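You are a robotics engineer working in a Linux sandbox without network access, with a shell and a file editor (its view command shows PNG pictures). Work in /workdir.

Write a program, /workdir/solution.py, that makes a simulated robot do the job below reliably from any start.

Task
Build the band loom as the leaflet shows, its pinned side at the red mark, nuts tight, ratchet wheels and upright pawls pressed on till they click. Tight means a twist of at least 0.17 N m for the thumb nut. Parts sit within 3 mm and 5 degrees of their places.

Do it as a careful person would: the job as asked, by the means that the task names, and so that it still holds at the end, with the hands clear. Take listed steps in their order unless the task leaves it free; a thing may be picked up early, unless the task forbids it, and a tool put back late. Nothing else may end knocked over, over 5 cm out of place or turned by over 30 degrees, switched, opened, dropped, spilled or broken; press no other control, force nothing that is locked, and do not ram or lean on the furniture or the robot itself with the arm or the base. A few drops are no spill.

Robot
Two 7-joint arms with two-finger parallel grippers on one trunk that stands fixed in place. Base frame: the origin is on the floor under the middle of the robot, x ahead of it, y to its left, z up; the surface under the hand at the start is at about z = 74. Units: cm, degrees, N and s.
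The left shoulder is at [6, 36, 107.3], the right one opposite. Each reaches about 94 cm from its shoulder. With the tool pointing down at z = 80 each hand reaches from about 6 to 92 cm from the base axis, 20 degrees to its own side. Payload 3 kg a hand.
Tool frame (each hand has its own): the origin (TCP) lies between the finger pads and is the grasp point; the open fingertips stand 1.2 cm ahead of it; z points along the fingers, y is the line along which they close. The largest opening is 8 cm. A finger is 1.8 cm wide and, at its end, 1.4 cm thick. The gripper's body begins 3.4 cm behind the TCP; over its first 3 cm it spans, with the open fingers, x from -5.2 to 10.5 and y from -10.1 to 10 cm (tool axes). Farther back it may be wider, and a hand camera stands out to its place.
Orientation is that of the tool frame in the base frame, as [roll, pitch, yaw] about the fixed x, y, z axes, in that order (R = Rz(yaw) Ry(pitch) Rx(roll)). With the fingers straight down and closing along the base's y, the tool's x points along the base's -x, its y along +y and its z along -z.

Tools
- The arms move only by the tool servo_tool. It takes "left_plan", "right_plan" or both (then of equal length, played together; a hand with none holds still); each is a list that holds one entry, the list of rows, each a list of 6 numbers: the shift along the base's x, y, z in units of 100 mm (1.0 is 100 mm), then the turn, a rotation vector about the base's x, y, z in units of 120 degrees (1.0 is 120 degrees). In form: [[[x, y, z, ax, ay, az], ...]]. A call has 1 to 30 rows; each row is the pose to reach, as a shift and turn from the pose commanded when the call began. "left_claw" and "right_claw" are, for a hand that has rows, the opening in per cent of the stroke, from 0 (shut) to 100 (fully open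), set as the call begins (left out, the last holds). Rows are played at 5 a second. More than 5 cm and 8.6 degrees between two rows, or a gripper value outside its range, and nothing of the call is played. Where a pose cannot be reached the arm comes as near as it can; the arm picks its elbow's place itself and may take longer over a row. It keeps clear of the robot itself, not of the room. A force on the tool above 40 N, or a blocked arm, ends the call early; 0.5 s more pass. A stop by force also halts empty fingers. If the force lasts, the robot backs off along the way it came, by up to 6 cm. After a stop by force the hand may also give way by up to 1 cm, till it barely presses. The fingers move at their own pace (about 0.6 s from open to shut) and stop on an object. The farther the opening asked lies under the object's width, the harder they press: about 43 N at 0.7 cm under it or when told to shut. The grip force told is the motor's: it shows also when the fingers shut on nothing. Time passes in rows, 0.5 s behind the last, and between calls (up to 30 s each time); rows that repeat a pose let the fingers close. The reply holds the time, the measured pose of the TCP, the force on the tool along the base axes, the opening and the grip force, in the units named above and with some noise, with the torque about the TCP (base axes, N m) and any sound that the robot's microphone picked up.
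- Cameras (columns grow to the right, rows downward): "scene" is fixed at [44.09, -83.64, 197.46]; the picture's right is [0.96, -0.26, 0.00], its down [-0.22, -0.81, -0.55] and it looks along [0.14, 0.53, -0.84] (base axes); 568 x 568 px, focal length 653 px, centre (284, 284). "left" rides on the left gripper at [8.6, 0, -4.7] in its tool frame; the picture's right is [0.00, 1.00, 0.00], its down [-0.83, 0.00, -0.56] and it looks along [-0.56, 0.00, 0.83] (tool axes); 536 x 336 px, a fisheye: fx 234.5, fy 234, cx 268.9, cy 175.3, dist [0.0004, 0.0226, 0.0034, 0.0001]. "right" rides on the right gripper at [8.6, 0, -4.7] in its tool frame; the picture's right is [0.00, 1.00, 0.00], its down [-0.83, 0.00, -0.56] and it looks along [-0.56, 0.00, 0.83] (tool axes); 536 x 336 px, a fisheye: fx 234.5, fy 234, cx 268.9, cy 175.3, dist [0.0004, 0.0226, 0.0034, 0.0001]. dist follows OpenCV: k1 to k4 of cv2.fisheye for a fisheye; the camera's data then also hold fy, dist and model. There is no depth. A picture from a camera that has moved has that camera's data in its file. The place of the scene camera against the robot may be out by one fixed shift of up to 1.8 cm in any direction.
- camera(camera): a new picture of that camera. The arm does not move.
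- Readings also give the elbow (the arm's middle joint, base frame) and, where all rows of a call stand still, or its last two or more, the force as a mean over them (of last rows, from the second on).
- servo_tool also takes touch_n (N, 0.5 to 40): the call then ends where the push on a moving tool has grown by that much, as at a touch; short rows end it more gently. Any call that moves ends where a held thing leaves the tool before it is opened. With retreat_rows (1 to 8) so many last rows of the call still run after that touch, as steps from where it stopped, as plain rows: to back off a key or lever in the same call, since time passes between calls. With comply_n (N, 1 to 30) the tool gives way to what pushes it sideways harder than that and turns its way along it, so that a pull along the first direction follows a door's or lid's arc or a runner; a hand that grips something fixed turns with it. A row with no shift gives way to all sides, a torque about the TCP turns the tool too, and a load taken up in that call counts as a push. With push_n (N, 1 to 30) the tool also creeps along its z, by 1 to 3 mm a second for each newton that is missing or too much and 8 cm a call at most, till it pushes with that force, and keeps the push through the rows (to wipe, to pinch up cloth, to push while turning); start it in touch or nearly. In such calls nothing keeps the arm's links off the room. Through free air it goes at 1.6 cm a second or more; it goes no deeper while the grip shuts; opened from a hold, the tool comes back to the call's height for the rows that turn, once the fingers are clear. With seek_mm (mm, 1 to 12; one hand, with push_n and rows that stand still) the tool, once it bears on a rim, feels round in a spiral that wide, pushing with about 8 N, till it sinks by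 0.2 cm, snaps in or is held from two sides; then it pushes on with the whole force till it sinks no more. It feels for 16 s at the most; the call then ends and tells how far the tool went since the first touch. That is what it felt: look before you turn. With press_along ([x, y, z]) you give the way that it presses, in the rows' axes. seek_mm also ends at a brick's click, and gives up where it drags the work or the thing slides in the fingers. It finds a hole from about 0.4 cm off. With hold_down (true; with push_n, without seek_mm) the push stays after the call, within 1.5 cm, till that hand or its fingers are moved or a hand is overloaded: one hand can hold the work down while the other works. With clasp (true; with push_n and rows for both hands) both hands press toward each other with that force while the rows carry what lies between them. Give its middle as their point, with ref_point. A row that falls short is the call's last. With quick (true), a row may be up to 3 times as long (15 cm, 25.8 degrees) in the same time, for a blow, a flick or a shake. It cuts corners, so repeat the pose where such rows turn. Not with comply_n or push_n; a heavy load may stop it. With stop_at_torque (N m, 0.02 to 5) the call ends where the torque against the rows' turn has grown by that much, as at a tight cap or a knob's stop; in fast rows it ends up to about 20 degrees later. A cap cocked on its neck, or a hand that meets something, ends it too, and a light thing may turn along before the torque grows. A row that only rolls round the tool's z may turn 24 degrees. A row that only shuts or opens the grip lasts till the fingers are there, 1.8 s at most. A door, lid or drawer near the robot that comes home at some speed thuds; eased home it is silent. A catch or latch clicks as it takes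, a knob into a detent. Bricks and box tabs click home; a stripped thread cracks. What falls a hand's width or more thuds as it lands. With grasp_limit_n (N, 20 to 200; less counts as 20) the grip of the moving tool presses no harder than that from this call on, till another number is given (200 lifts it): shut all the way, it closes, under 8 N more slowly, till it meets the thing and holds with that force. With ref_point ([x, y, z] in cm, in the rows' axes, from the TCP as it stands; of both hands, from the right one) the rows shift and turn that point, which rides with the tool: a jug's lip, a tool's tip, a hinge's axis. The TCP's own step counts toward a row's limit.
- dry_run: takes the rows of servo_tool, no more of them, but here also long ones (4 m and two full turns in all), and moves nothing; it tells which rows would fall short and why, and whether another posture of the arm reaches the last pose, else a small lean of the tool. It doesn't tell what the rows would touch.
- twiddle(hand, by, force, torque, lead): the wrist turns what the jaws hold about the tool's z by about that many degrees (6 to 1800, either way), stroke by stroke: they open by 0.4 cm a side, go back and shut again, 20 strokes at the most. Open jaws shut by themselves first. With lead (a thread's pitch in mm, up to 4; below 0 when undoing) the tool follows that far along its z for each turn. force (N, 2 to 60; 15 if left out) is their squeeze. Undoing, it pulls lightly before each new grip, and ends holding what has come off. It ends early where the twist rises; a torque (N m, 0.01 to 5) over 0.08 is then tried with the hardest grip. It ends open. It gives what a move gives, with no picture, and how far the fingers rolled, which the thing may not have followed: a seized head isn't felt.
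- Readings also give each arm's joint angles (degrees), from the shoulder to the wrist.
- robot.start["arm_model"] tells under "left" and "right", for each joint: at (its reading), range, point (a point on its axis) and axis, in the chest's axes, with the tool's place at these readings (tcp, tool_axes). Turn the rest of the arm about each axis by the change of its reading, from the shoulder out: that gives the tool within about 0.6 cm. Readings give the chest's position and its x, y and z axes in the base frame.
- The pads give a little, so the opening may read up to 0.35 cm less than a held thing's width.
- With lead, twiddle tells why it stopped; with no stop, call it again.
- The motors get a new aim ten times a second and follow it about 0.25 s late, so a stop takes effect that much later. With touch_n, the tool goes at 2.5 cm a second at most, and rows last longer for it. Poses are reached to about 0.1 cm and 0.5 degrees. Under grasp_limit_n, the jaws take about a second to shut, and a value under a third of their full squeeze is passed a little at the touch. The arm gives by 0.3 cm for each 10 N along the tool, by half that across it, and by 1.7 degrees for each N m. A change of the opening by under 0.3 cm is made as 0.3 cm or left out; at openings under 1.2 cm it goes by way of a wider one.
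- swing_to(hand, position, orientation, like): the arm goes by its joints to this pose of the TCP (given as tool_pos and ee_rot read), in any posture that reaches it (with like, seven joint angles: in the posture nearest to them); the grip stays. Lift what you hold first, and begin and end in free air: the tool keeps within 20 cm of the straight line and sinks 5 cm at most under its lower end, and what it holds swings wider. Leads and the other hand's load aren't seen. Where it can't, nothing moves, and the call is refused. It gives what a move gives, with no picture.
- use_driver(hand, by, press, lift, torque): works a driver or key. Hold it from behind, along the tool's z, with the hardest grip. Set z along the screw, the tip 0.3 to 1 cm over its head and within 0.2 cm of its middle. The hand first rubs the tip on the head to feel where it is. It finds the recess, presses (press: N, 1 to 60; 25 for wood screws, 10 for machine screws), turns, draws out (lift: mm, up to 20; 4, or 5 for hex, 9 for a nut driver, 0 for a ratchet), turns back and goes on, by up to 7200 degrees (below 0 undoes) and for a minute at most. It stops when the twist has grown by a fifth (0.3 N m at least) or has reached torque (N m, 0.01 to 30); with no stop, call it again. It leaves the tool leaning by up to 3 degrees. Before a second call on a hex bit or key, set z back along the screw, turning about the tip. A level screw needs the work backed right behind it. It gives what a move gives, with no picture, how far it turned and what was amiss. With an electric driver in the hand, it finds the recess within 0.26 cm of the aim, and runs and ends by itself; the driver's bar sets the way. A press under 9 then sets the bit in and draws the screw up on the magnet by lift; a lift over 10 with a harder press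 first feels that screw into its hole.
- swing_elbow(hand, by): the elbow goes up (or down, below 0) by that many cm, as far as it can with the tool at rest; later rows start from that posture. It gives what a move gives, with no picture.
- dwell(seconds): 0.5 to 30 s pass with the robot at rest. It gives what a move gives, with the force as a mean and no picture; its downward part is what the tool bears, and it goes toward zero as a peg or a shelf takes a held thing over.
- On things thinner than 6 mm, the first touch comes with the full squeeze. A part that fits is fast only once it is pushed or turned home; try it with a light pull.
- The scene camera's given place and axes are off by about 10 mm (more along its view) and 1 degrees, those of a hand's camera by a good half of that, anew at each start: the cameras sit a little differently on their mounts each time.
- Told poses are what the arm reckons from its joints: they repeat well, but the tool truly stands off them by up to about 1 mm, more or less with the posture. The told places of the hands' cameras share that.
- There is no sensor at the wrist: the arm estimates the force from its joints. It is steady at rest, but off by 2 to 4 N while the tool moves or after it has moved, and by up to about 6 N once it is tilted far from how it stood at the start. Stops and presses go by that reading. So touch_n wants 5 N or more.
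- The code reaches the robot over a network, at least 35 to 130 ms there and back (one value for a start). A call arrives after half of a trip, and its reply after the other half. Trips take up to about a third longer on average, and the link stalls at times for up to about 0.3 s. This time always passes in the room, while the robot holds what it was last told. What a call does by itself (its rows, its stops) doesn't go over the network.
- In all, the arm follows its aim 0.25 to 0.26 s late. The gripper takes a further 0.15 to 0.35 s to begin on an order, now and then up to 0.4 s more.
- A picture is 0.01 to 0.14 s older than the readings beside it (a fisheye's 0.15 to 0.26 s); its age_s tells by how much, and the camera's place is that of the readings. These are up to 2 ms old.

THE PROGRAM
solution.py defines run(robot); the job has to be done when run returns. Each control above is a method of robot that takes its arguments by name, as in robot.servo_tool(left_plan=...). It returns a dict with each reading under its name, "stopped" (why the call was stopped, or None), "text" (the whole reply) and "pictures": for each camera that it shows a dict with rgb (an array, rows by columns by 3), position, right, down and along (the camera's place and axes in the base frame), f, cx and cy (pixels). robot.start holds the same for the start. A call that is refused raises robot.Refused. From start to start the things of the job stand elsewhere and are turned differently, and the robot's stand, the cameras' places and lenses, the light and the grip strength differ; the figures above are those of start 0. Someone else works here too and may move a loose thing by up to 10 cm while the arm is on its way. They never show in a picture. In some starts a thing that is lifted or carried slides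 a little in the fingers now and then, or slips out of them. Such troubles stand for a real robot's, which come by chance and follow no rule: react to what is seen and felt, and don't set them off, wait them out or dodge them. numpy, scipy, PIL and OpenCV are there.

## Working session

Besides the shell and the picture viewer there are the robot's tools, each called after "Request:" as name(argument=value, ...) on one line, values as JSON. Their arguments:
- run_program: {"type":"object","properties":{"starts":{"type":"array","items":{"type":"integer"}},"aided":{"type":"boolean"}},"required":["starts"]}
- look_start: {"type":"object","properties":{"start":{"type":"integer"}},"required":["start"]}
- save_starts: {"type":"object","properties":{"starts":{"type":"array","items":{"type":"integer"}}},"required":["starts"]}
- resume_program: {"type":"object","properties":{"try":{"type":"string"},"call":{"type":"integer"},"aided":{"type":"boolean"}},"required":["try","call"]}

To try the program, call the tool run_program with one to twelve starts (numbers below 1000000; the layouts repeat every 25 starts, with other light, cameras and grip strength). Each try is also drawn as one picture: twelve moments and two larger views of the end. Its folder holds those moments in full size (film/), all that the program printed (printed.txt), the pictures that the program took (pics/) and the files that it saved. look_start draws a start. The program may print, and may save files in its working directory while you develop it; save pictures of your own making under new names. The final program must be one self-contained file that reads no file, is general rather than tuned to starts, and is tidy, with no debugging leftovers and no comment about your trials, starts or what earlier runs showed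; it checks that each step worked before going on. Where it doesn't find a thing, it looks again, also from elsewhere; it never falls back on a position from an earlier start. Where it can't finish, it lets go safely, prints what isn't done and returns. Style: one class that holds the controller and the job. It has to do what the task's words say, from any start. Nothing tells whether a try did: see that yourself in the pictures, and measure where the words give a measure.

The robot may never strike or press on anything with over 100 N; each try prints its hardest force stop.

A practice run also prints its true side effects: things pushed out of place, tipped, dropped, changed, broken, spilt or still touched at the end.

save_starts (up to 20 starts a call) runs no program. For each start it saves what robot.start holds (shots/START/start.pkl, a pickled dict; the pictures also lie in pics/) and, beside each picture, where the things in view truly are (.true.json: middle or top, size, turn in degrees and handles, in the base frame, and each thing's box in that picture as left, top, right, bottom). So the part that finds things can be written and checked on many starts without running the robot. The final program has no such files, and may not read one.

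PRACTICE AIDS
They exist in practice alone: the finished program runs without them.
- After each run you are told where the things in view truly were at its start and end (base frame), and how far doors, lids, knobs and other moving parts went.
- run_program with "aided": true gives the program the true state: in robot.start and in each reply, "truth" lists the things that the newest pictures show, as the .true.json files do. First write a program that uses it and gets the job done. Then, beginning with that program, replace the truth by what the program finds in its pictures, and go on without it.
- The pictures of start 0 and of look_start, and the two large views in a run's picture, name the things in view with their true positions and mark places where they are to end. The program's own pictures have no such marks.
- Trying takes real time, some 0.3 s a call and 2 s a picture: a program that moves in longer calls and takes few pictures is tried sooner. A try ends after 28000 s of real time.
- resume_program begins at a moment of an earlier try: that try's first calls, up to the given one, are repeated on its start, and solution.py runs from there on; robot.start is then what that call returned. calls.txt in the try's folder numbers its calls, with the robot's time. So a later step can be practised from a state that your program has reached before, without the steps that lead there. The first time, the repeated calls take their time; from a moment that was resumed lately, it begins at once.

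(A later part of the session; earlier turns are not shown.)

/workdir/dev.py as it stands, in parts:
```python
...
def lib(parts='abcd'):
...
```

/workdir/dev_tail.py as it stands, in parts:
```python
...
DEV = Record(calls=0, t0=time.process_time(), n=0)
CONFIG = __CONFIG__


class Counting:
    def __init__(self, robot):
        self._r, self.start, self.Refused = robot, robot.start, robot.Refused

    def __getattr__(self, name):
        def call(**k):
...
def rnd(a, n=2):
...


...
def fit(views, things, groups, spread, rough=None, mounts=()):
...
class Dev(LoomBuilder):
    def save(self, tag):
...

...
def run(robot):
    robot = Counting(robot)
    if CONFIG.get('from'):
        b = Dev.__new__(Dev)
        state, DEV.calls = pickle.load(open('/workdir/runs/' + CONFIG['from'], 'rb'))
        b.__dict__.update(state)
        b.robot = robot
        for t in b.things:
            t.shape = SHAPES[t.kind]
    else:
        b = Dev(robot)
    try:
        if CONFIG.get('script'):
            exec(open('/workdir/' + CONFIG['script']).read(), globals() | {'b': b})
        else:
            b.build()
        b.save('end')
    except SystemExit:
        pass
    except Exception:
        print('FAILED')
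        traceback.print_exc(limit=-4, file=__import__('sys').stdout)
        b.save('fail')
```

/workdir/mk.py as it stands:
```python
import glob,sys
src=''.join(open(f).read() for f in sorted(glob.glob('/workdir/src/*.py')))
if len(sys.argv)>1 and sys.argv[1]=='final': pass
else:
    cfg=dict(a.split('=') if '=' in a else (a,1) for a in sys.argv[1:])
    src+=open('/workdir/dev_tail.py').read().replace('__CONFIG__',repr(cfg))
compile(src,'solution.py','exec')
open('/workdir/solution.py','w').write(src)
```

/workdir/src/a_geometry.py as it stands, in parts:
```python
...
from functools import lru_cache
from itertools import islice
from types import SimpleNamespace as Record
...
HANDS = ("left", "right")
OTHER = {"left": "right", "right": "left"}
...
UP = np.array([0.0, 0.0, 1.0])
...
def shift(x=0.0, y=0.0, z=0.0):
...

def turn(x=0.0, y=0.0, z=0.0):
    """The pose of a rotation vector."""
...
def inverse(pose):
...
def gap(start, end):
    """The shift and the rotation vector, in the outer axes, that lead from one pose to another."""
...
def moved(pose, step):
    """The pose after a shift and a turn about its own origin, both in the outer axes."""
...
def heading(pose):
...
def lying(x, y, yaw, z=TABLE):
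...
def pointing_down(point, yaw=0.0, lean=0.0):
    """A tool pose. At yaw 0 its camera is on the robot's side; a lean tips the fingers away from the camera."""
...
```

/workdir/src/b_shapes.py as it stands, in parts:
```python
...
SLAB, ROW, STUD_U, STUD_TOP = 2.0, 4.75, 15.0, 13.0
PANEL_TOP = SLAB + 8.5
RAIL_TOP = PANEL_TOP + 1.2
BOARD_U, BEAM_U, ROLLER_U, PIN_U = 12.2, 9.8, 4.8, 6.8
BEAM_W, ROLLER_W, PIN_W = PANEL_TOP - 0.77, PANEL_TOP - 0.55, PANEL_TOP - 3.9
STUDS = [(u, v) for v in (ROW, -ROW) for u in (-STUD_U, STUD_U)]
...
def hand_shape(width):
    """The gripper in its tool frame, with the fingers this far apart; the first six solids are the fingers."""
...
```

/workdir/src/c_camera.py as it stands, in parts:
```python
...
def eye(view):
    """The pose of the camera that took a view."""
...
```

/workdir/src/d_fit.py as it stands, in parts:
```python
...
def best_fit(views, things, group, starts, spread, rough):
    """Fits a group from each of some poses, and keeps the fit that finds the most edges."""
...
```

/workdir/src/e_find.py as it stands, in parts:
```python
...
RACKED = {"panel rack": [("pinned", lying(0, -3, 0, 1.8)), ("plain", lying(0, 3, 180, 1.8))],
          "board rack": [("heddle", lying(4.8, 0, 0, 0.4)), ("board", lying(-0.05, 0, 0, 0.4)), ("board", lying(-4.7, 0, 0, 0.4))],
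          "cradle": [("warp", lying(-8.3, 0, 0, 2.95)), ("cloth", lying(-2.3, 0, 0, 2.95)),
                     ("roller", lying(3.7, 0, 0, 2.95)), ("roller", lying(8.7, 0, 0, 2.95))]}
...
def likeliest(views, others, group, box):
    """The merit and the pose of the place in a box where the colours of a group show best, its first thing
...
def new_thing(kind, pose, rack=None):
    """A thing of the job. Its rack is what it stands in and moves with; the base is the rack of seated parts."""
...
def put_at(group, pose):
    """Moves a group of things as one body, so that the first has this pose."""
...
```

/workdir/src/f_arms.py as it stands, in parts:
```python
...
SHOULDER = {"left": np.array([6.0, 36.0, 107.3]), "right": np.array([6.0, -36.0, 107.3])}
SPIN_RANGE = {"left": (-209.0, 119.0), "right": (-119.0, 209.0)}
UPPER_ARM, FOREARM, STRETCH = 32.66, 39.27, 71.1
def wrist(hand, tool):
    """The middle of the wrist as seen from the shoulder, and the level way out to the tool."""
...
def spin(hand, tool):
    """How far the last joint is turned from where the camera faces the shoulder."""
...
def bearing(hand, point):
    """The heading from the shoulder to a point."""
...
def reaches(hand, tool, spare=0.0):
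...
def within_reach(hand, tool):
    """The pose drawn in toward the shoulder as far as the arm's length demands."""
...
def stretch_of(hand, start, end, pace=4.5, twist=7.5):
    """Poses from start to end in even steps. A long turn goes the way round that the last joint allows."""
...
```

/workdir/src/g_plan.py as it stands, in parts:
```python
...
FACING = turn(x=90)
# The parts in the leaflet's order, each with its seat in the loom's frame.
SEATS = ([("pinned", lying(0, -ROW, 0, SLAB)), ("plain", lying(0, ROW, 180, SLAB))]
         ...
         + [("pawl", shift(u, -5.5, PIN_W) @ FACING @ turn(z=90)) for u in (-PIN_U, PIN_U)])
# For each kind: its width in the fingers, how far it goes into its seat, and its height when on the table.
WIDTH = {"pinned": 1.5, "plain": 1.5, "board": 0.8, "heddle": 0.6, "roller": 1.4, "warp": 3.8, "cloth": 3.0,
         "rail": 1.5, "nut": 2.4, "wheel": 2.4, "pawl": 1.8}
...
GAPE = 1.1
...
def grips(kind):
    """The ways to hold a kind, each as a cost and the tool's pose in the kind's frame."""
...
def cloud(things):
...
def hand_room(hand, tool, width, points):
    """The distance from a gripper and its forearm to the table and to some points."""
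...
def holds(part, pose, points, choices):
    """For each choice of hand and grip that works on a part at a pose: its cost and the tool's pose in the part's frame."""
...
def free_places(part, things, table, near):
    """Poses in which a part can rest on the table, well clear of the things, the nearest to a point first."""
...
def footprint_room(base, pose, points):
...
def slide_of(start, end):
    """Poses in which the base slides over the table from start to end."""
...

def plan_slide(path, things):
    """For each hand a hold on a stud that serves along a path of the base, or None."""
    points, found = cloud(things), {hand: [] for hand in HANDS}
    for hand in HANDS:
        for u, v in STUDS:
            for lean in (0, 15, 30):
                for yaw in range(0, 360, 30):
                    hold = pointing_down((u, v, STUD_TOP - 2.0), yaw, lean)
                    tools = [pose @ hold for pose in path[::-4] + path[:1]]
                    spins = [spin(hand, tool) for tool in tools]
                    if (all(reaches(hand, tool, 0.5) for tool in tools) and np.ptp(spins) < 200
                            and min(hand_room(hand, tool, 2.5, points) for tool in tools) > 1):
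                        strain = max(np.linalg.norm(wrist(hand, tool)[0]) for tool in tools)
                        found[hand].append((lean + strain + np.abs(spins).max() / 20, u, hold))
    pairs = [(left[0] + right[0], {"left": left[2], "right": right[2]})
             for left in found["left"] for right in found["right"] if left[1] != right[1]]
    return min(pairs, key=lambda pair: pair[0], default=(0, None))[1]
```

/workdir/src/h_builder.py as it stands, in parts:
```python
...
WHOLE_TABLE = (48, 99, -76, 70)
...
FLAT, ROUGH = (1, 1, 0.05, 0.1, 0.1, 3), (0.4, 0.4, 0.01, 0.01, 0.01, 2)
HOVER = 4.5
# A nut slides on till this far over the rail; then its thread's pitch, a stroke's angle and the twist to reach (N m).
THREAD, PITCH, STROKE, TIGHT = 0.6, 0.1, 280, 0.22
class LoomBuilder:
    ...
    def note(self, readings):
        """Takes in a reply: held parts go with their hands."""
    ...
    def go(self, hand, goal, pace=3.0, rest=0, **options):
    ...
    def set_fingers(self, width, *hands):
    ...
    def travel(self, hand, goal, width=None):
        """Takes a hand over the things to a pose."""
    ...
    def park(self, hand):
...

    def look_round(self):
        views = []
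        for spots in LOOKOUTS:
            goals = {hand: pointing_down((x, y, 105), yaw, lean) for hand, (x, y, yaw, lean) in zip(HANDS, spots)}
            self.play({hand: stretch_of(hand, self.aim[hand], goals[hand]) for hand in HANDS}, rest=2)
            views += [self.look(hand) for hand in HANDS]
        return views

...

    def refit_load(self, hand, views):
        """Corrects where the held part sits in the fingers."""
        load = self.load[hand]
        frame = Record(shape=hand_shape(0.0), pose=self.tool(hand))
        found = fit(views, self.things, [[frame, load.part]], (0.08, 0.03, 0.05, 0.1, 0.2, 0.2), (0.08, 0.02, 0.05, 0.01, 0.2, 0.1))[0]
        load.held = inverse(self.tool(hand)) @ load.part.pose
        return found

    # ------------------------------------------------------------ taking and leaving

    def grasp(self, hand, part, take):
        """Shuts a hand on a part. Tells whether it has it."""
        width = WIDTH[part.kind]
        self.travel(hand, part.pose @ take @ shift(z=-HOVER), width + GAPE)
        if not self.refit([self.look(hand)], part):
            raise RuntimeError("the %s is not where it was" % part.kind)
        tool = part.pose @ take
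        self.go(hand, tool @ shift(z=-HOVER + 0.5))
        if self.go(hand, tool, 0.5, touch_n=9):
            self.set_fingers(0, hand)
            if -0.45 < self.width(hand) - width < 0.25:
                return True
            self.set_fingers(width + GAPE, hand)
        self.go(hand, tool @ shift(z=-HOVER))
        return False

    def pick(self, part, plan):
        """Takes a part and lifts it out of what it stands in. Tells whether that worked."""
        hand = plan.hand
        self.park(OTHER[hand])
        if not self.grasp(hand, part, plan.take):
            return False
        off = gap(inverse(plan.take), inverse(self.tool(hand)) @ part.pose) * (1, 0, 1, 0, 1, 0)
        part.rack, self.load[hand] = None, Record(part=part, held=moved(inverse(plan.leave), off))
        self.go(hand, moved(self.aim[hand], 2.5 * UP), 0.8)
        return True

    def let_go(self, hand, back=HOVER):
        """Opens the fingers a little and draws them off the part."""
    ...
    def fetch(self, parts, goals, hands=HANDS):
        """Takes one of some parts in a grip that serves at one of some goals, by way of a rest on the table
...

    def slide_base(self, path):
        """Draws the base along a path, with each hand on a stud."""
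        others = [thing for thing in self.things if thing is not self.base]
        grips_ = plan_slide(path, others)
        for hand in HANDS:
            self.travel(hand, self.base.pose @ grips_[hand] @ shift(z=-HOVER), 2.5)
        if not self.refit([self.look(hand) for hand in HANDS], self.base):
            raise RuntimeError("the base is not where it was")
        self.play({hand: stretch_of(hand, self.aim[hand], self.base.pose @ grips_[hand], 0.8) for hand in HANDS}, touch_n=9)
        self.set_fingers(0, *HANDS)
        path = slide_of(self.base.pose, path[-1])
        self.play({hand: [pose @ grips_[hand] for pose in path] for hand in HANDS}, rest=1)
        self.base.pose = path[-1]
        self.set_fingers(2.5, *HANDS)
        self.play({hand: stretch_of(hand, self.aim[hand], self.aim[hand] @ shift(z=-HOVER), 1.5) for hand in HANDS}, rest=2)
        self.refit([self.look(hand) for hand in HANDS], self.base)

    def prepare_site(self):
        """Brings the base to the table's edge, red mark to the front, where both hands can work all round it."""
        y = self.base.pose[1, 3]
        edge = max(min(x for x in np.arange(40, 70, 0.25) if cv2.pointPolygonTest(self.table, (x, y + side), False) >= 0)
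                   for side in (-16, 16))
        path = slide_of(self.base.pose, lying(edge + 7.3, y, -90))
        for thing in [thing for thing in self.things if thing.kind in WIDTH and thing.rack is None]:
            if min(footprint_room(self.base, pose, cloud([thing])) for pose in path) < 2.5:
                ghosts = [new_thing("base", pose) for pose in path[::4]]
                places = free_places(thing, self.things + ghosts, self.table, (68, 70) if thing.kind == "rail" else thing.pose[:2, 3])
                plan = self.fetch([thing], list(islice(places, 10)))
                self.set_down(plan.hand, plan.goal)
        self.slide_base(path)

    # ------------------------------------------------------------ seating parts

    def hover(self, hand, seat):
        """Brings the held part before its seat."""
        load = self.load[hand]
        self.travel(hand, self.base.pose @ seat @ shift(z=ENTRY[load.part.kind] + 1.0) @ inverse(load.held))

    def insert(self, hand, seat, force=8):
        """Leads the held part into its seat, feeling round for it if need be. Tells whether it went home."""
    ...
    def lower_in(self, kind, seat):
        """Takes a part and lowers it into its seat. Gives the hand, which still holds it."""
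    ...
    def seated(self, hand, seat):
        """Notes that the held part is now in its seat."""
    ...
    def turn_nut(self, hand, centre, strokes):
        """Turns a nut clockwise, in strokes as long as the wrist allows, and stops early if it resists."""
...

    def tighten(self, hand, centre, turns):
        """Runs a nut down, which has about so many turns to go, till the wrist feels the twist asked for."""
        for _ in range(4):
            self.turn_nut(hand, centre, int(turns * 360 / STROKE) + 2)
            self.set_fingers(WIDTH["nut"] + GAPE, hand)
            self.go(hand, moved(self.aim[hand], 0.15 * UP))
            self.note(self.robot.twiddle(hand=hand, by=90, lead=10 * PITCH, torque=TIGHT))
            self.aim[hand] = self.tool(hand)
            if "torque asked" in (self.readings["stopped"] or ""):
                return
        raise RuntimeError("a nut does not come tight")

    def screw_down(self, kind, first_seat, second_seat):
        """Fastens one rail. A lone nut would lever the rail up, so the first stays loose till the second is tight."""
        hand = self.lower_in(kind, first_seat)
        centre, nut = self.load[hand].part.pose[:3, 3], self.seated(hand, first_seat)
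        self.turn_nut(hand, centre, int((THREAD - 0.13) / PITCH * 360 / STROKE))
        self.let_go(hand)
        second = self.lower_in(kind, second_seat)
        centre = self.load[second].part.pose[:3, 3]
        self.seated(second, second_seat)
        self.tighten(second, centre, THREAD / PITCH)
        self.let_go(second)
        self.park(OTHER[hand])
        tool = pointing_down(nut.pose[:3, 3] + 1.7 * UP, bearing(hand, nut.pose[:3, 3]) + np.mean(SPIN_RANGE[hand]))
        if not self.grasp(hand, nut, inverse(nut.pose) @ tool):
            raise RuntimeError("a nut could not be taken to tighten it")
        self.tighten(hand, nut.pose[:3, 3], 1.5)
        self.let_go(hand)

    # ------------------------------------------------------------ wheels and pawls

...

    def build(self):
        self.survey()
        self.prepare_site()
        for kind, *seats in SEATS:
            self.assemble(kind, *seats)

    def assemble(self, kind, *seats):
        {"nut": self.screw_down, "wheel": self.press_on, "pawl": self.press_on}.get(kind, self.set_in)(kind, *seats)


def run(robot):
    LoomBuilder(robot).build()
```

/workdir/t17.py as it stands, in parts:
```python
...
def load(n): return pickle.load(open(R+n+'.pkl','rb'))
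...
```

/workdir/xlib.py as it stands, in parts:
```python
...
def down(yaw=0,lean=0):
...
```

```bash
cd /workdir && cat t14.py; echo ------; cat t16.py; echo -----; cat scan.py | head -40; cat dev.py; python3 -c "
import pickle
S=pickle.load(open('scenes.pkl','rb')); print(type(S), list(S)[:30]); print([(t[0] if isinstance(t,tuple) else t.kind) for t in S[0]] if isinstance(S[0],list) else type(S[0]))"
```

```text
from data import *
import itertools
S=make_shapes()
SC=pickle.load(open('scenes.pkl','rb'))
def desc(p,t):
    if p is None: return 'NONE'
    z=(t.pose@p.take)[:3,2]
    return '%s c%.1f l%.0f'%(p.hand[0].upper(),p.cost,np.degrees(np.arccos(-z[2])))
for s in [int(a) for a in sys.argv[1:]] or STARTS:
    sc=SC[s]; things=[Record(kind=k,shape=S[k],pose=p) for k,p in sc['things']]
    base=things[0]; t0=time.time()
    base.pose=lying(sc['edge']+7.3,base.pose[1,3],-90)
    for i,r in enumerate([t for t in things if t.kind=='rail']): r.pose=lying(sc['edge']+18,sc['hull'][:,0,1].max()-4-5*i,0)
    placed=[]; txt=''
    for kind,seat in SEATS:
        goal=base.pose@seat
        txt+=' | %s'%kind[:4]
        for leg in range(3):
            rests=lambda t:list(itertools.islice(free_places(t,things,sc['hull'],base.pose[:2,3]+(14,0),(-90,0,90,180)[:1 if PERIOD.get(kind)==15 else 360//90 if kind not in PERIOD else 2]),24))
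            opts=[(plan_carry(t,[goal],things,rests(t)),t) for t in things if t.kind==kind and not any(t is q for q in placed)]
            p,t=min(opts,key=lambda o:o[0].cost if o[0] else 99)
            txt+=' '+desc(p,t)
            if p is None:
                pts=cloud([q for q in things if q is not t])
                can=lambda pose:''.join(h[0] for h in HANDS if holds(t,pose,pts,[(h,n) for n in range(len(grips(kind)))]))
                txt+='(at %s src %s dst %s)'%(t.pose[:2,3].round(),can(t.pose),can(goal)); break
            t.pose=p.goal
            if p.goal is goal: break
        t.pose=goal; placed.append(t)
    print(s,'xb %.0f yb %.0f'%tuple(base.pose[:2,3]),'%.0fs'%(time.time()-t0),txt,flush=True)
------
from data import *
for s in range(25):
    T=truth(s); f=lambda k:[p for kk,p in T if kk==k]
    def d(p): return min(np.linalg.norm(p[:2,3]-SHOULDER[h][:2]) for h in HANDS)
    b=f('base')
    def xy(k): return ' '.join('(%.0f,%.0f,%.0f)'%(*p[:2,3],heading(p)) for p in f(k))
    print(s,'base',xy('base'),'wheels',' '.join('(%.0f,%.0f)d%.1f'%(*p[:2,3],d(p)) for p in f('wheel')),'plain',xy('plain'),'hed',xy('heddle'),'warp',xy('warp'),'pawl',' '.join('(%.0f,%.0f)'%tuple(p[:2,3]) for p in f('pawl')))
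-----
from data import *
SRC=open('src/b_shapes.py').read()
def shapes_with(subs):
    s=SRC
    for a,b in subs:
        assert a in s,a
        s=s.replace(a,b)
    g=dict(G); exec(s,g); return g['SHAPES']
def score(names,subs,kinds,start=None,each=False,spread=None):
    S=shapes_with(subs); tot=n=0; steps=[]
    for name in names:
        V,T,Gs,sp,ro=saved(name)
        if start is not None: remount(V,start)
        for t in T: t.shape=S[t.kind]
        p=Gs[0][0].pose.copy()
        fit(V,T,Gs,spread or sp,ro)
        if each: fit(V,T,[[t] for t in Gs[0]],(.1,.1,.05,.1,.1,.3))
        steps.append(gap(np.eye(4),inverse(p)@Gs[0][0].pose).round(2).tolist())
        for t in Gs[0]:
            if getattr(t,'kind','') in kinds:
                for v in V:
                    tr=trace(v,T,t,t.pose)
                    if tr is None: continue
                    f,c=nearest_edge(tr.change,np.zeros(len(tr.weight)),2.5); tot+=(tr.weight*c*np.exp(-f**2/2/.4**2)).sum(); n+=tr.weight.sum()
    return round(tot/n,3),steps
import glob, json, pickle, sys, os
import numpy as np, cv2
def lib(parts='abcd'):
    g={}
    src=''.join(open(f).read() for f in sorted(glob.glob('/workdir/src/*.py')) if os.path.basename(f)[0] in parts)
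    exec(compile(src,'lib','exec'),g); return g
<class 'dict'> [0, 1, 2, 3, 6, 10, 11, 13, 16, 17, 18, 19, 22]
<class 'dict'>
```

View /workdir/runs/025_start0/film.png

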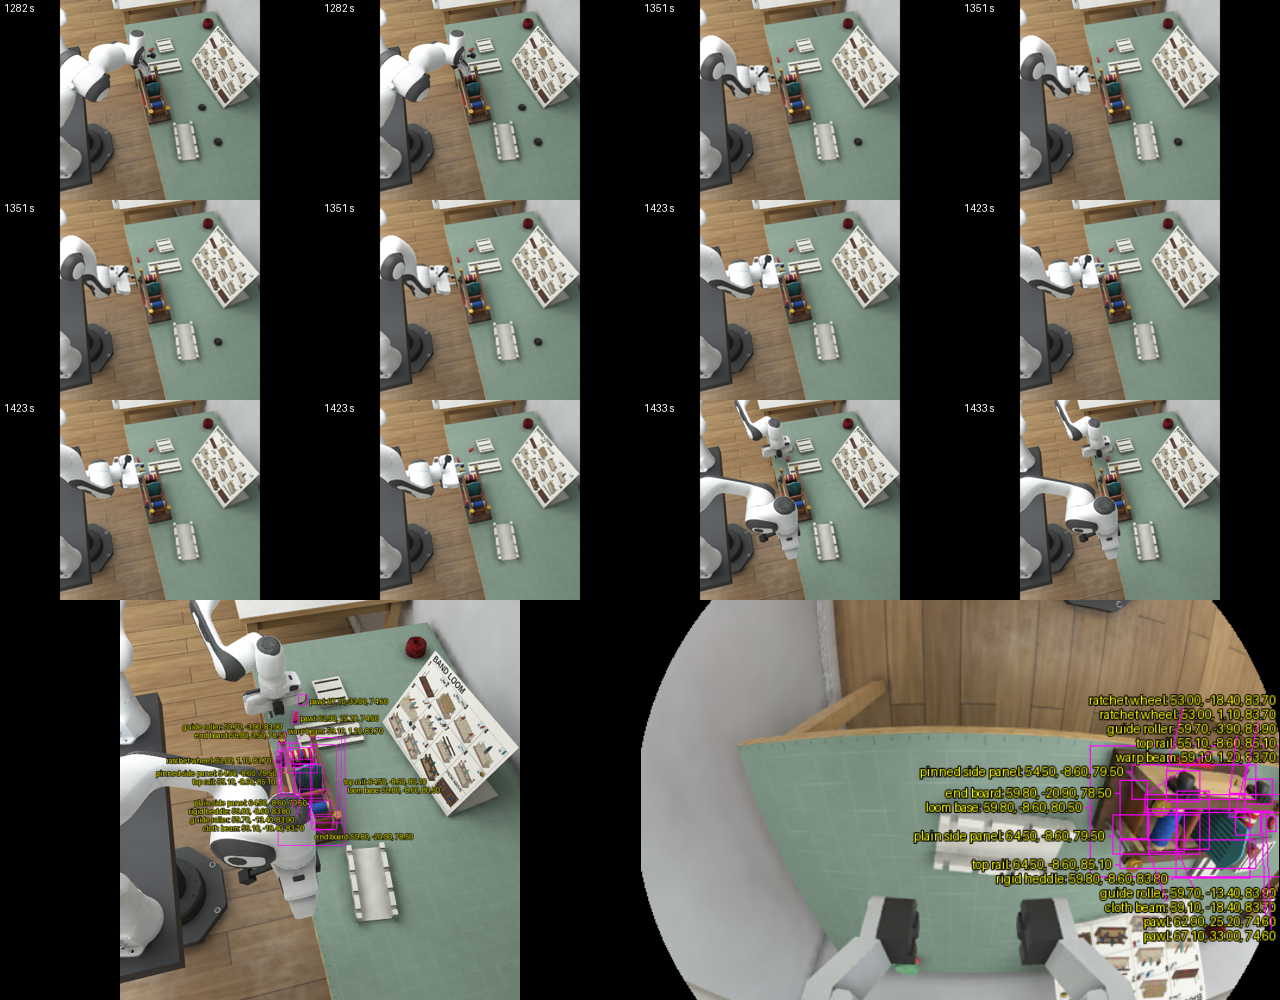

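```bash
cd /workdir && cat runs/012_start0/printed.txt runs/022_start0/printed.txt runs/025_start0/printed.txt | grep -E "fit[0-9]+ (held|[a-z ]+) share|colour" | cut -c1-110 | awk '{$1=$1};1' | grep -v "base share" | head -90; python3 -c "
import pickle
S=pickle.load(open('scenes.pkl','rb')); print(S[0].keys(), [k for k,p in S[0]['things']])"
```

```text
#26 fit2 rail share 1.00 n186 step [-0.16, 0.06, -0.05, 0.01, -0.01, -0.01]
#26 colour rail 0.84 n246
#34 fit3 held rail share 0.95 n91 step [-0.03, 0.04, -0.03, 0.01, 0.09, -0.06]
#41 fit4 rail share 0.99 n184 step [-0.07, 0.05, -0.05, -0.0, 0.01, -0.02]
#41 colour rail 0.85 n241
#49 fit5 held rail share 0.95 n91 step [-0.03, 0.03, 0.01, -0.0, 0.11, -0.11]
#57 fit6 nut share 0.90 n67 step [0.06, 0.17, -0.01, -0.01, 0.0, -0.48]
#57 colour nut 0.94 n122
#64 fit7 held nut share 0.93 n74 step [-0.13, -0.03, 0.01, 0.0, 0.49, -0.03]
#74 colour base 0.75 n4778
#83 colour base 0.78 n4805
#87 fit10 panel rack share 0.92 n584 step [0.01, 0.03, 0.01, -0.02, -0.01, -0.07]
#87 colour pinned 0.82 n1361
#94 fit11 held pinned share 0.96 n129 step [-0.01, 0.04, 0.03, 0.02, 0.01, 0.01]
#101 fit13 panel rack share 0.99 n375 step [-0.01, -0.03, -0.01, -0.06, -0.02, 0.01]
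#101 colour plain 0.82 n1274
#108 fit14 held plain share 0.98 n123 step [-0.02, 0.02, 0.01, 0.01, -0.13, 0.06]
#115 fit16 board rack share 0.62 n240 step [-0.05, 0.11, -0.01, 0.03, -0.0, 0.07]
#115 colour board 0.82 n110
#122 fit17 held board share 1.00 n43 step [-0.07, 0.07, -0.1, -0.01, 0.09, 0.19]
#130 fit18 board share 0.96 n106 step [0.13, 0.19, 0.01, -0.01, -0.01, 0.36]
#130 colour board 0.91 n154
#137 fit19 held board share 0.90 n88 step [0.15, -0.0, 0.02, 0.01, 0.41, -0.14]
#146 fit21 board rack share 0.76 n222 step [0.02, 0.01, 0.02, 0.06, 0.06, -0.13]
#146 colour board 0.76 n110
#153 fit22 held board share 1.00 n44 step [-0.02, 0.01, -0.09, 0.01, -0.02, -0.15]
#161 fit23 board share 0.92 n101 step [0.09, 0.16, -0.0, -0.01, -0.01, -0.3]
#161 colour board 0.91 n154
#168 fit24 held board share 0.89 n89 step [0.09, -0.03, -0.03, -0.03, -0.38, -0.05]
#179 fit26 board rack share 0.67 n122 step [-0.02, -0.13, -0.08, 0.01, -0.02, 0.18]
#179 colour heddle 0.68 n394
#186 fit27 held heddle share 0.99 n101 step [-0.08, 0.06, -0.09, 0.03, 0.04, -0.17]
#196 fit29 cradle share 0.80 n625 step [0.02, -0.04, 0.06, 0.02, -0.04, 0.04]
#196 colour roller 0.96 n418
#203 fit30 held roller share 0.79 n71 step [-0.15, -0.02, 0.02, -0.01, 0.5, 0.07]
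#212 fit32 cradle share 0.77 n651 step [-0.03, 0.01, -0.02, 0.04, 0.01, -0.0]
#212 colour roller 0.96 n418
#219 fit33 held roller share 0.73 n63 step [-0.02, -0.01, -0.01, 0.0, 0.48, 0.04]
#228 fit35 cradle share 0.73 n540 step [0.05, 0.02, -0.04, 0.0, -0.02, -0.01]
#228 colour warp 0.77 n1422
#235 fit36 held warp share 0.70 n126 step [-0.24, 0.01, -0.04, -0.01, 0.14, 0.04]
#242 fit38 cradle share 0.74 n498 step [-0.04, -0.0, 0.0, -0.02, 0.05, -0.02]
#242 colour cloth 0.94 n774
#249 fit39 held cloth share 0.72 n120 step [-0.25, 0.02, -0.03, 0.0, -0.01, -0.07]
#259 fit41 rail share 0.89 n162 step [-0.06, -0.04, 0.0, -0.0, -0.01, -0.04]
#259 colour rail 0.82 n217
#267 fit42 held rail share 0.97 n92 step [0.03, 0.01, 0.01, -0.01, 0.14, 0.12]
#277 fit44 rail share 0.91 n164 step [0.03, 0.03, -0.01, 0.0, -0.0, -0.03]
#277 colour rail 0.84 n217
#285 fit45 held rail share 0.27 n27 step [0.0, -0.08, 0.0, -0.01, 0.48, -0.09]
#293 fit47 held rail share 0.51 n49 step [-0.03, 0.07, 0.01, -0.01, -0.12, -0.11]
#303 fit0 nut share 0.83 n62 step [-0.14, -0.02, -0.02, 0.0, 0.01, 0.62]
#303 colour nut 0.93 n122
#310 fit1 held nut share 0.94 n68 step [-0.12, -0.02, 0.02, 0.01, 0.52, 0.01]
#353 fit3 nut share 0.82 n61 step [0.04, 0.1, -0.02, -0.0, 0.0, 1.38]
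#353 colour nut 0.93 n122
#361 fit4 held nut share 0.91 n65 step [-0.15, 0.02, 0.0, 0.0, 0.31, 0.01]
#421 colour nut 0.98 n77
#452 fit7 nut share 0.84 n61 step [0.05, 0.12, -0.03, 0.0, 0.01, 0.24]
#452 colour nut 0.94 n122
#459 fit8 held nut share 0.97 n69 step [-0.15, 0.01, -0.03, -0.01, 0.42, -0.04]
#502 fit10 nut share 0.87 n65 step [0.07, 0.16, -0.03, -0.01, 0.01, -0.73]
#502 colour nut 0.94 n122
#509 fit11 held nut share 0.86 n62 step [-0.09, 0.01, -0.07, 0.01, 0.2, -0.05]
#567 colour nut 0.96 n77
#598 fit0 wheel share 0.79 n103 step [0.15, -0.03, 0.0, 0.0, 0.01, -6.46]
#598 fit1 wheel share 0.77 n100 step [0.15, -0.05, -0.0, 0.01, 0.0, 8.3]
#598 fit2 wheel share 0.78 n101 step [0.16, -0.01, -0.0, 0.01, -0.0, 0.96]
#598 colour wheel 0.93 n220
#608 colour rail 0.87 n240
#613 fit4 held wheel share 0.73 n79 step [0.04, -0.0, -0.14, 0.01, 0.21, -0.08]
#626 colour base 0.66 n950
#632 fit7 wheel share 0.75 n100 step [0.13, -0.04, -0.01, 0.01, -0.0, -0.99]
#632 fit8 wheel share 0.76 n100 step [0.13, -0.07, -0.02, -0.0, 0.0, -8.41]
#632 fit9 wheel share 0.75 n101 step [0.13, -0.02, -0.01, -0.0, 0.0, 6.51]
#632 colour wheel 0.95 n220
#642 colour rail 0.82 n170
#647 fit11 held wheel share 0.74 n80 step [0.05, -0.0, -0.18, 0.0, 0.06, -0.01]
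#660 colour base 0.66 n842
#666 fit14 pawl share 0.27 n18 step [-0.02, 0.47, 0.0, 0.0, -0.01, 2.21]
dict_keys(['things', 'hull', 'edge']) ['base', 'panel rack', 'pinned', 'plain', 'board rack', 'heddle', 'board', 'board', 'cradle', 'warp', 'cloth', 'roller', 'roller', 'rail', 'wheel', 'pawl', 'rail', 'wheel', 'pawl', 'nut', 'nut', 'nut', 'nut']
```

```bash
cd /workdir && cp -r src old/src_0102 && python3 - <<'E'
p='src/h_builder.py'; s=open(p).read()
def sub(a,b):
    global s
    assert s.count(a)==1,(s.count(a),a)
    s=s.replace(a,b)
def between(a,b,new):
    global s
    i=s.index(a); j=s.index(b,i); s=s[:i]+new+s[j:]

sub('''HOVER = 4.5
''','''# The same for a part in the fingers, in the tool's axes: where it was taken, and after it has slid.
SNUG, SNUG_ROUGH = (0.08, 0.03, 0.05, 0.1, 0.2, 0.2), (0.08, 0.02, 0.05, 0.01, 0.2, 0.1)
SLID, SLID_ROUGH = (0.3, 0.03, 0.3, 0.2, 3, 0.3), (0.25, 0.02, 0.25, 0.01, 2, 0.1)
HOVER = 4.5
''')
between('    def refit_load(','    # ------------------------------------------------------------ taking','''    def find_again(self, hand, thing):
        """Looks for a thing that is not where it was: round its old place from three sides, then all over the table."""
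        group, views = self.group(thing), []
        others = [other for other in self.things if all(other is not member for member in group)]
        (x, y), reach = group[0].pose[:2, 3], 13 + np.linalg.norm(group[0].shape.high[:2])
        for side in (0, 60, -60, None):
            if side is None:
                views, box = self.look_round(), WHOLE_TABLE
            else:
                self.travel(hand, within_reach(hand, pointing_down((x, y, 99), bearing(hand, (x, y)) + side) @ shift(x=6)))
                views, box = views + [self.look(hand)], (x - reach, x + reach, y - reach, y + reach)
            put_at(group, likeliest(views, others, group, box)[1])
            if self.refit(views, thing):
                return
        raise RuntimeError("the %s cannot be found" % thing.kind)

    def refit_load(self, hand, views):
        """Corrects where the held part sits in the fingers, in which it may have slid or tilted."""
        load, tool = self.load[hand], self.tool(hand)
        group = [Record(shape=hand_shape(0.0), pose=tool), load.part]
        snug, pose = fit(views, self.things, [group], SNUG, SNUG_ROUGH)[0], group[0].pose
        starts = [tool @ shift(x, 0, z) @ turn(y=tilt) for x, z in ((0, 0), (0, 0.6), (0.6, 0), (-0.6, 0)) for tilt in (0, 5, -5)]
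        if best_fit(views, self.things, group, starts[:1 if snug.share > 0.7 else None], SLID, SLID_ROUGH).share < snug.share + 0.08:
            put_at(group, pose)
        load.held = inverse(tool) @ load.part.pose

''')
between('    def grasp(','        tool = part.pose @ take\n','''    def grasp(self, hand, part, take):
        """Shuts a hand on a part. Tells whether it has it."""
        width, views = WIDTH[part.kind], []
        for aside in (9.0, 0.0) if part.kind == "rail" and part.rack is None else (0.0,):
            self.travel(hand, within_reach(hand, part.pose @ take @ shift(aside, 0, -HOVER)), width + GAPE)
            views.append(self.look(hand))
        if not self.refit(views, part):
            self.find_again(hand, part)
            return False
''')
between('    def slide_base(','    # ------------------------------------------------------------ seating','''    def slide_base(self, path):
        """Draws the base along the first part of a path, with each hand on a stud."""
        leg, grips_ = plan_slide(path, [thing for thing in self.things if thing is not self.base])
        if not leg:
            raise RuntimeError("the base cannot be drawn to the table's edge")
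        for hand in HANDS:
            self.park(hand)
        for hand in HANDS:
            self.travel(hand, self.base.pose @ grips_[hand] @ shift(z=-HOVER), 2.5)
        if not self.refit([self.look(hand) for hand in HANDS], self.base):
            raise RuntimeError("the base is not where it was")
        self.play({hand: stretch_of(hand, self.aim[hand], self.base.pose @ grips_[hand], 0.8) for hand in HANDS}, touch_n=9)
        self.set_fingers(0, *HANDS)
        leg = slide_of(self.base.pose, leg[1]) + leg[2:]
        self.play({hand: [pose @ grips_[hand] for pose in leg] for hand in HANDS}, rest=1)
        self.base.pose = leg[-1]
        self.set_fingers(2.5, *HANDS)
        self.play({hand: stretch_of(hand, self.aim[hand], self.aim[hand] @ shift(z=-HOVER), 1.5) for hand in HANDS}, rest=2)
        if not self.refit([self.look(hand) for hand in HANDS], self.base):
            raise RuntimeError("the base did not follow the hands")

    def prepare_site(self):
        """Brings the base to the table's edge, red mark to the front, where both hands can work all round it."""
        for _ in range(12):
            path = plan_site(self.base, self.things, self.table)
            if (np.abs(gap(self.base.pose, path[-1])) < (0.6, 2.5, 9, 9, 9, 2)).all():
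                return
            loose = [thing for thing in self.things if thing.kind in WIDTH and thing.rack is None]
            in_way = [thing for thing in loose if min(footprint_room(self.base, pose, cloud([thing])) for pose in path) < 2.5]
            if not in_way:
                self.slide_base(path)
                continue
            thing, ghosts = in_way[0], [new_thing("base", pose) for pose in path[::-4]]
            places = free_places(thing, self.things + ghosts, self.table, (68, 70) if thing.kind == "rail" else thing.pose[:2, 3])
            plan = self.fetch([thing], list(islice(places, 10)))
            self.set_down(plan.hand, plan.goal)
        raise RuntimeError("the base does not come to the table's edge")

''')
between('    def screw_down(','    # ------------------------------------------------------------ wheels','''    def start_nut(self, kind, seat):
        """Puts a nut on its stud and runs it nearly down. Tightened alone, it would lever the rail up."""
        hand = self.lower_in(kind, seat)
        centre = self.load[hand].part.pose[:3, 3]
        self.seated(hand, seat)
        self.turn_nut(hand, centre, int((THREAD - 0.13) / PITCH * 360 / STROKE))
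        self.let_go(hand)

    def tighten_nut(self, kind, seat):
        """Turns a nut on till the wrist feels the twist asked for."""
        centre = (self.base.pose @ seat)[:3, 3]
        nut = min((thing for thing in self.things if thing.kind == kind), key=lambda thing: np.linalg.norm(thing.pose[:3, 3] - centre))
        hand = min(HANDS, key=lambda side: np.linalg.norm(centre - SHOULDER[side]))
        self.park(OTHER[hand])
        tool = pointing_down(centre + 1.7 * UP, bearing(hand, centre) + np.mean(SPIN_RANGE[hand]))
        if not self.grasp(hand, nut, inverse(nut.pose) @ tool):
            raise RuntimeError("a nut could not be taken to tighten it")
        for _ in range(4):
            self.turn_nut(hand, nut.pose[:3, 3], 4)
            self.set_fingers(WIDTH["nut"] + GAPE, hand)
            self.go(hand, moved(self.aim[hand], 0.15 * UP))
            self.note(self.robot.twiddle(hand=hand, by=90, lead=10 * PITCH, torque=TIGHT))
            self.aim[hand] = self.tool(hand)
            if "torque asked" in (self.readings["stopped"] or ""):
                return self.let_go(hand)
        raise RuntimeError("a nut does not come tight")

''')
between('    def tighten(self','    def start_nut(','')
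between('    def build(self)','def run(robot)','''    def build(self):
        self.survey()
        self.prepare_site()
        for action, kind, seat in STEPS:
            self.assemble(action, kind, seat)

    def assemble(self, action, kind, seat):
        {"set in": self.set_in, "start": self.start_nut, "tighten": self.tighten_nut, "press on": self.press_on}[action](kind, seat)


''')
sub('''    def look_round(self):
        views = []
''','''    def look_round(self):
        """Views of the whole table from above."""
        views = []
        self.play({hand: stretch_of(hand, self.aim[hand], within_reach(hand, moved(self.aim[hand], (105 - self.aim[hand][2, 3]) * UP)))
                   for hand in HANDS})
''')
open(p,'w').write(s)

p='src/g_plan.py'; s=open(p).read()
between('# The parts in the leaflet','# For each kind: its width','''# The leaflet's steps: what is done, to which kind of part, and that part's seat in the loom's frame.
STEPS = ([("set in", "pinned", lying(0, -ROW, 0, SLAB)), ("set in", "plain", lying(0, ROW, 180, SLAB))]
         + [("set in", "board", shift(u, 0, SLAB)) for u in (BOARD_U, -BOARD_U)] + [("set in", "heddle", shift(0, 0, SLAB))]
         + [("set in", "roller", shift(u, 0, ROLLER_W)) for u in (-ROLLER_U, ROLLER_U)]
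         + [("set in", "warp", shift(-BEAM_U, 0, BEAM_W)), ("set in", "cloth", shift(BEAM_U, 0, BEAM_W))]
         + [("set in", "rail", shift(0, v, PANEL_TOP)) for v in (ROW, -ROW)]
         + [(action, "nut", shift(u, v, RAIL_TOP)) for action in ("start", "tighten") for u, v in STUDS]
         + [("press on", "wheel", shift(u, -5.55, BEAM_W) @ FACING) for u in (-BEAM_U, BEAM_U)]
         + [("press on", "pawl", shift(u, -5.5, PIN_W) @ FACING @ turn(z=90)) for u in (-PIN_U, PIN_U)])
''')
i=s.index('def plan_slide(')
s=s[:i]+'''def plan_site(base, things, table):
    """The path of the base to the table's edge between the racks: it slides there, then turns its red mark to the front."""
    racks, y = cloud([thing for thing in things if thing.kind in RACKED]), base.pose[1, 3]
    edge = max(min(x for x in np.arange(40, 70, 0.25) if cv2.pointPolygonTest(table, (x, y + side), False) >= 0) for side in (-16, 16))
    paths = []
    for aside in sorted(np.arange(-6.0, 6.5), key=lambda aside: abs(y + aside)):
        there = lying(edge + 7.3, y + aside, heading(base.pose))
        paths.append(slide_of(base.pose, there) + slide_of(there, lying(edge + 7.3, y + aside, -90))[1:])
    return max(paths, key=lambda path: min(2.0, *(footprint_room(base, pose, racks) for pose in path[::-2])))


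def plan_slide(path, things):
    """The longest first part of a path along which two hands can lead the base by its studs, and their holds."""
    points, found = cloud(things), {hand: [] for hand in HANDS}
    marks = sorted({*range(0, len(path), 3), len(path) - 1})
    for hand, (u, v), lean, yaw in product(HANDS, STUDS, (0, 15, 30), range(0, 360, 30)):
        hold, tools = pointing_down((u, v, STUD_TOP - 2.0), yaw, lean), []
        for tool in (path[mark] @ hold for mark in marks):
            if not reaches(hand, tool, 0.5) or hand_room(hand, tool, 2.5, points) < 1 or tools and abs(spin(hand, tool) - spin(hand, tools[-1])) > 90:
                break
            tools.append(tool)
        if tools:
            cost = lean + max(np.linalg.norm(wrist(hand, tool)[0]) + abs(spin(hand, tool)) / 20 for tool in tools)
            found[hand].append(Record(cost=cost, u=u, hold=hold, y=np.array([tool[1, 3] for tool in tools])))
    options = [(0, 0.0, None)]
    for left, right in product(found["left"], found["right"]):
        count = min(len(left.y), len(right.y))
        count = int(np.cumprod(left.y[:count] > right.y[:count] - 3).sum())
        if left.u != right.u and count > 1:
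            options.append((marks[count - 1] + 1, -left.cost - right.cost, {"left": left.hold, "right": right.hold}))
    length, _, pair = max(options, key=lambda option: option[:2])
    return path[:length], pair
'''
open(p,'w').write(s)
p='src/a_geometry.py'; s=open(p).read()
sub('import islice','import islice, product')
open(p,'w').write(s)

p='dev_tail.py'; s=open(p).read()
sub('''CONFIG = __CONFIG__
''','''CONFIG = __CONFIG__
say = print
LOG = open('log.txt', 'w', buffering=1)


def print(*a):
    say(*a, file=LOG)
''')
between('    def assemble(','    def pick(','''    def assemble(self, action, kind, seat):
        k = [i for i, s in enumerate(STEPS) if s[2] is seat][0]
        if k >= self.sited:
            self.save('%02d' % k)
            print('   step', action, kind)
            super().assemble(action, kind, seat)
            self.sited = k + 1

    def find_again(self, hand, thing):
        old = thing.pose.copy()
        print('   FIND AGAIN', thing.kind)
        super().find_again(hand, thing)
        print('   found %s moved %s' % (thing.kind, rnd(gap(old, thing.pose), 1)))

    def refit_load(self, hand, views):
        old = self.load[hand].held
        super().refit_load(hand, views)
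        step = gap(np.eye(4), self.load[hand].held @ inverse(old))
        print('   #%d held %s %s%s' % (DEV.calls, self.load[hand].part.kind, rnd(step), ' SLID' if np.abs(step[:3]).max() > 0.3 or np.abs(step[3:]).max() > 1.5 else ''))

''')
sub('''        print('FAILED')
        traceback.print_exc(limit=-4, file=__import__('sys').stdout)
''','''        print('FAILED')
        traceback.print_exc(limit=-6, file=LOG)
        say('FAILED', getattr(b, 'sited', None), traceback.format_exc().strip().split('\\n')[-1][:200])
''')
open(p,'w').write(s)
E
cat > fake.py <<'E'
"""Offline check of the planning: a builder whose arms follow at once and whose eyes agree."""
import dev,pickle,sys,time,traceback
G=dev.lib('abcdefgh'); globals().update(G)
SC=pickle.load(open('scenes.pkl','rb'))
G['fit']=lambda *a,**k:[Record(share=1)]
class Fake(LoomBuilder):
    def __init__(self,sc):
        self.robot=self; self.aim={'left':pointing_down((72,44,105),-180,-18),'right':pointing_down((72,-18,105),180,-18)}
        self.load=dict.fromkeys(HANDS); self.w=dict.fromkeys(HANDS,8.0); self.readings={'stopped':None,'text':'snap'}; self.txt=''; self.target=0.6
        self.things=[]; rack=None
        for k,p in sc['things']:
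            t=new_thing(k,p.copy(),rack if k in('pinned','plain','heddle','board','warp','cloth','roller') else None); self.things.append(t)
            if k in RACKED: rack=t
        self.base,self.table=self.things[0],sc['hull']
    def tool(self,h): return self.aim[h]
    def width(self,h): return self.w[h]
    def survey(self): pass
    def look(self,h): return None
    def refit(self,v,t): self.target=WIDTH.get(t.kind,0.6); return True
    def refit_load(self,h,v): pass
    def check_seat(self,*a): pass
    def twiddle(self,**k): return {'stopped':'torque asked','text':''}
    def swing(self,h,goal,posture): self.aim[h]=goal; self.note(self.readings)
    def play(self,paths,rest=0,**o):
        for h,path in paths.items():
            last=self.aim[h]
            for p in path:
                g=gap(last,p); roll=np.linalg.norm(np.cross(g[3:],p[:3,2]))<0.5
                if np.linalg.norm(g[:3])>5 or np.linalg.norm(g[3:])>(24 if roll else 8.6): self.txt+=' BIGSTEP'
                if p[2,2]<-.5 and (np.linalg.norm(wrist(h,p)[0])>STRETCH+.6): self.txt+=' FAR'; 
                last=p
            self.aim[h]=path[-1]
            if h+'_claw' in o: self.w[h]=o[h+'_claw']/12.5 or self.target
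        self.note({'stopped':None,'text':'heard: snap'}); return True
    def pick(self,part,plan):
        z=(part.pose@plan.take)[:3,2]
        self.txt+=' %s:%s%.0f'%(part.kind[:3],plan.hand[0].upper(),np.degrees(np.arccos(min(1,-z[2]))))
        return super().pick(part,plan)
    def set_down(self,h,g): self.txt+='>(%.0f,%.0f)'%tuple(g[:2,3]); super().set_down(h,g)
    def slide_base(self,path):
        super().slide_base(path); self.txt+=' slide(%.0f,%.0f,%.0f)'%(*self.base.pose[:2,3],heading(self.base.pose))
if __name__=='__main__':
  for s in [int(a) for a in sys.argv[1:]] or list(SC):
    b=Fake(SC[s]); t0=time.time()
    try:
        b.prepare_site()
        for st in STEPS: b.assemble(*st)
    except Exception as e:
        b.txt+=' FAIL '+repr(e)
        if not isinstance(e,RuntimeError): traceback.print_exc(limit=-3)
    import re
    print(s,'%.0fs'%(time.time()-t0),re.sub(r'( FAR)+',' FAR',b.txt),flush=True)
E
python3 mk.py && timeout 560 python3 fake.py
```

```text
0 95s  rai:L0>(73,61) rai:L0>(73,53) nut:R0>(57,-43) slide(60,-10,-90) pin:L0 pla:L0 boa:L33>(77,-7) boa:R0 boa:L33>(77,-7) boa:R0 hed:L0 rol:R0 rol:R0 war:R0 clo:R0 rai:L0 rai:L0 nut:R0 nut:R0 nut:R0 nut:R0 whe:R18 whe:R18 paw:L0 paw:L0
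1 104s  rai:L0>(73,69) rai:L0>(73,61) slide(60,-2,-90) pin:L0 pla:L7 boa:L33>(77,5) boa:L0 boa:L33>(77,5) boa:L0 hed:L0 rol:R0 rol:R0 war:R20 clo:R0 rai:L0 rai:L0 nut:R0 nut:R0 nut:R0 nut:L10>(73,5) nut:L0 whe:R28>(73,-7) whe:R0 FAIL RuntimeError('no wheel could be taken')
2 86s  rai:L0>(73,61) rai:L0>(73,53) slide(60,-9,-90) pin:L0 pla:L0 boa:L33>(77,-7) boa:R0 boa:L33>(77,-7) boa:R0 hed:L0 rol:R0 rol:R0 war:R0 clo:R0 rai:L0 rai:L0 nut:R0 nut:R0 nut:R0 nut:R0 whe:R10 whe:R25>(73,-11) whe:R0 paw:L0 paw:L0
3 13s  rai:L0>(77,53) rai:L0>(77,45) slide(65,-15,-90) pin:L7 pla:L7 FAIL RuntimeError('no board could be taken')
6 93s  rai:L0>(73,53) rai:L0>(73,45) nut:R0>(57,-63) slide(60,-15,-90) pin:L0 pla:L0 boa:L33>(77,-7) boa:R0 boa:L33>(77,-7) boa:R0 hed:L0 rol:R0 rol:R0 war:R0 clo:R0 rai:L0 rai:L0 nut:R0 nut:R0 nut:R0 nut:R0 whe:R0 whe:R0>(73,-3) whe:L0 paw:L0 paw:L0>(69,21) paw:L0
10 17s  rai:L0>(77,61) rai:L0>(77,53) nut:R10>(85,-43) slide(65,-9,-90) pin:L0 pla:L14 FAIL RuntimeError('no board could be taken')
11 97s  rai:L0>(73,65) rai:L0>(73,57) slide(60,-4,-169) slide(60,-5,-90) pin:L0 pla:L0 boa:L33>(77,-7) boa:R0 boa:L40>(77,-7) boa:R0 hed:L0 rol:R0 rol:R0 war:R0 clo:R0 rai:L0 rai:L0 nut:R0 nut:R0 nut:R0 nut:R0 whe:R25>(73,-7) whe:R0 whe:R28>(73,-7) whe:R0 paw:L0 paw:L0
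```

```bash
cd /workdir && cat > t24.py <<'E'
from fake import *
import cProfile,pstats
def show(b,name):
    im=np.full((60*8,170*8,3),255,np.uint8)
    f=lambda P:np.stack([(85-P[:,1])*8,(102-P[:,0])*8],1).astype(np.int32)
    cv2.polylines(im,[f(b.table[:,0])],True,(0,150,0))
    for t in b.things:
        for q in f(cloud([t])): cv2.circle(im,tuple(q),1,(0,0,0) if t.kind in RACKED else (0,0,255),-1)
    for y in range(-80,81,20): cv2.putText(im,str(y),((85-y)*8,15),0,.4,(255,0,0))
    for x in range(50,101,10): cv2.putText(im,str(x),(0,(102-x)*8),0,.4,(255,0,0))
    return im
ims=[]
for s in (3,10):
    b=Fake(SC[s]); b.prepare_site()
    for st in STEPS[:2]: b.assemble(*st)
    ims.append(show(b,s))
    goal=b.base.pose@STEPS[2][2]
    for part in b.loose('board'):
        pts=cloud([t for t in b.things if t is not part]); ch=[(h,n) for h in HANDS for n in range(len(grips('board')))]
        print(s,part.pose[:2,3].round(),list(holds(part,part.pose,pts,ch)),list(holds(part,goal,pts,ch)))
ims.append(show(Fake(SC[1]),1))
cv2.imwrite('v/a.png',np.vstack(ims))
print([(c,g[:3,2].round(2)) for c,g in grips('board')])
E
python3 t24.py
```

```text
3 [82. 29.] [('left', 6), ('left', 8), ('left', 9)] [('right', 0), ('right', 1), ('right', 3), ('right', 4)]
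3 [84. 34.] [('left', 8), ('left', 9)] [('right', 0), ('right', 1), ('right', 3), ('right', 4)]
10 [75. 34.] [('left', 6), ('left', 7), ('left', 8), ('left', 9)] [('right', 0), ('right', 1), ('right', 3), ('right', 4)]
10 [75. 39.] [('left', 6), ('left', 7), ('left', 9)] [('right', 0), ('right', 1), ('right', 3), ('right', 4)]
[(0.0, array([ 0.,  0., -1.])), (0.8, array([ 0.  ,  0.14, -0.99])), (0.8, array([-0.  , -0.14, -0.99])), (0.0, array([ 0., -0., -1.])), (0.8, array([ 0.  , -0.14, -0.99])), (0.8, array([-0.  ,  0.14, -0.99])), (3.5, array([-0.  ,  0.57, -0.82])), (4.5, array([-0.  ,  0.71, -0.71])), (3.3, array([ 0.  ,  0.54, -0.84])), (4.0, array([ 0.  ,  0.64, -0.77]))]
```

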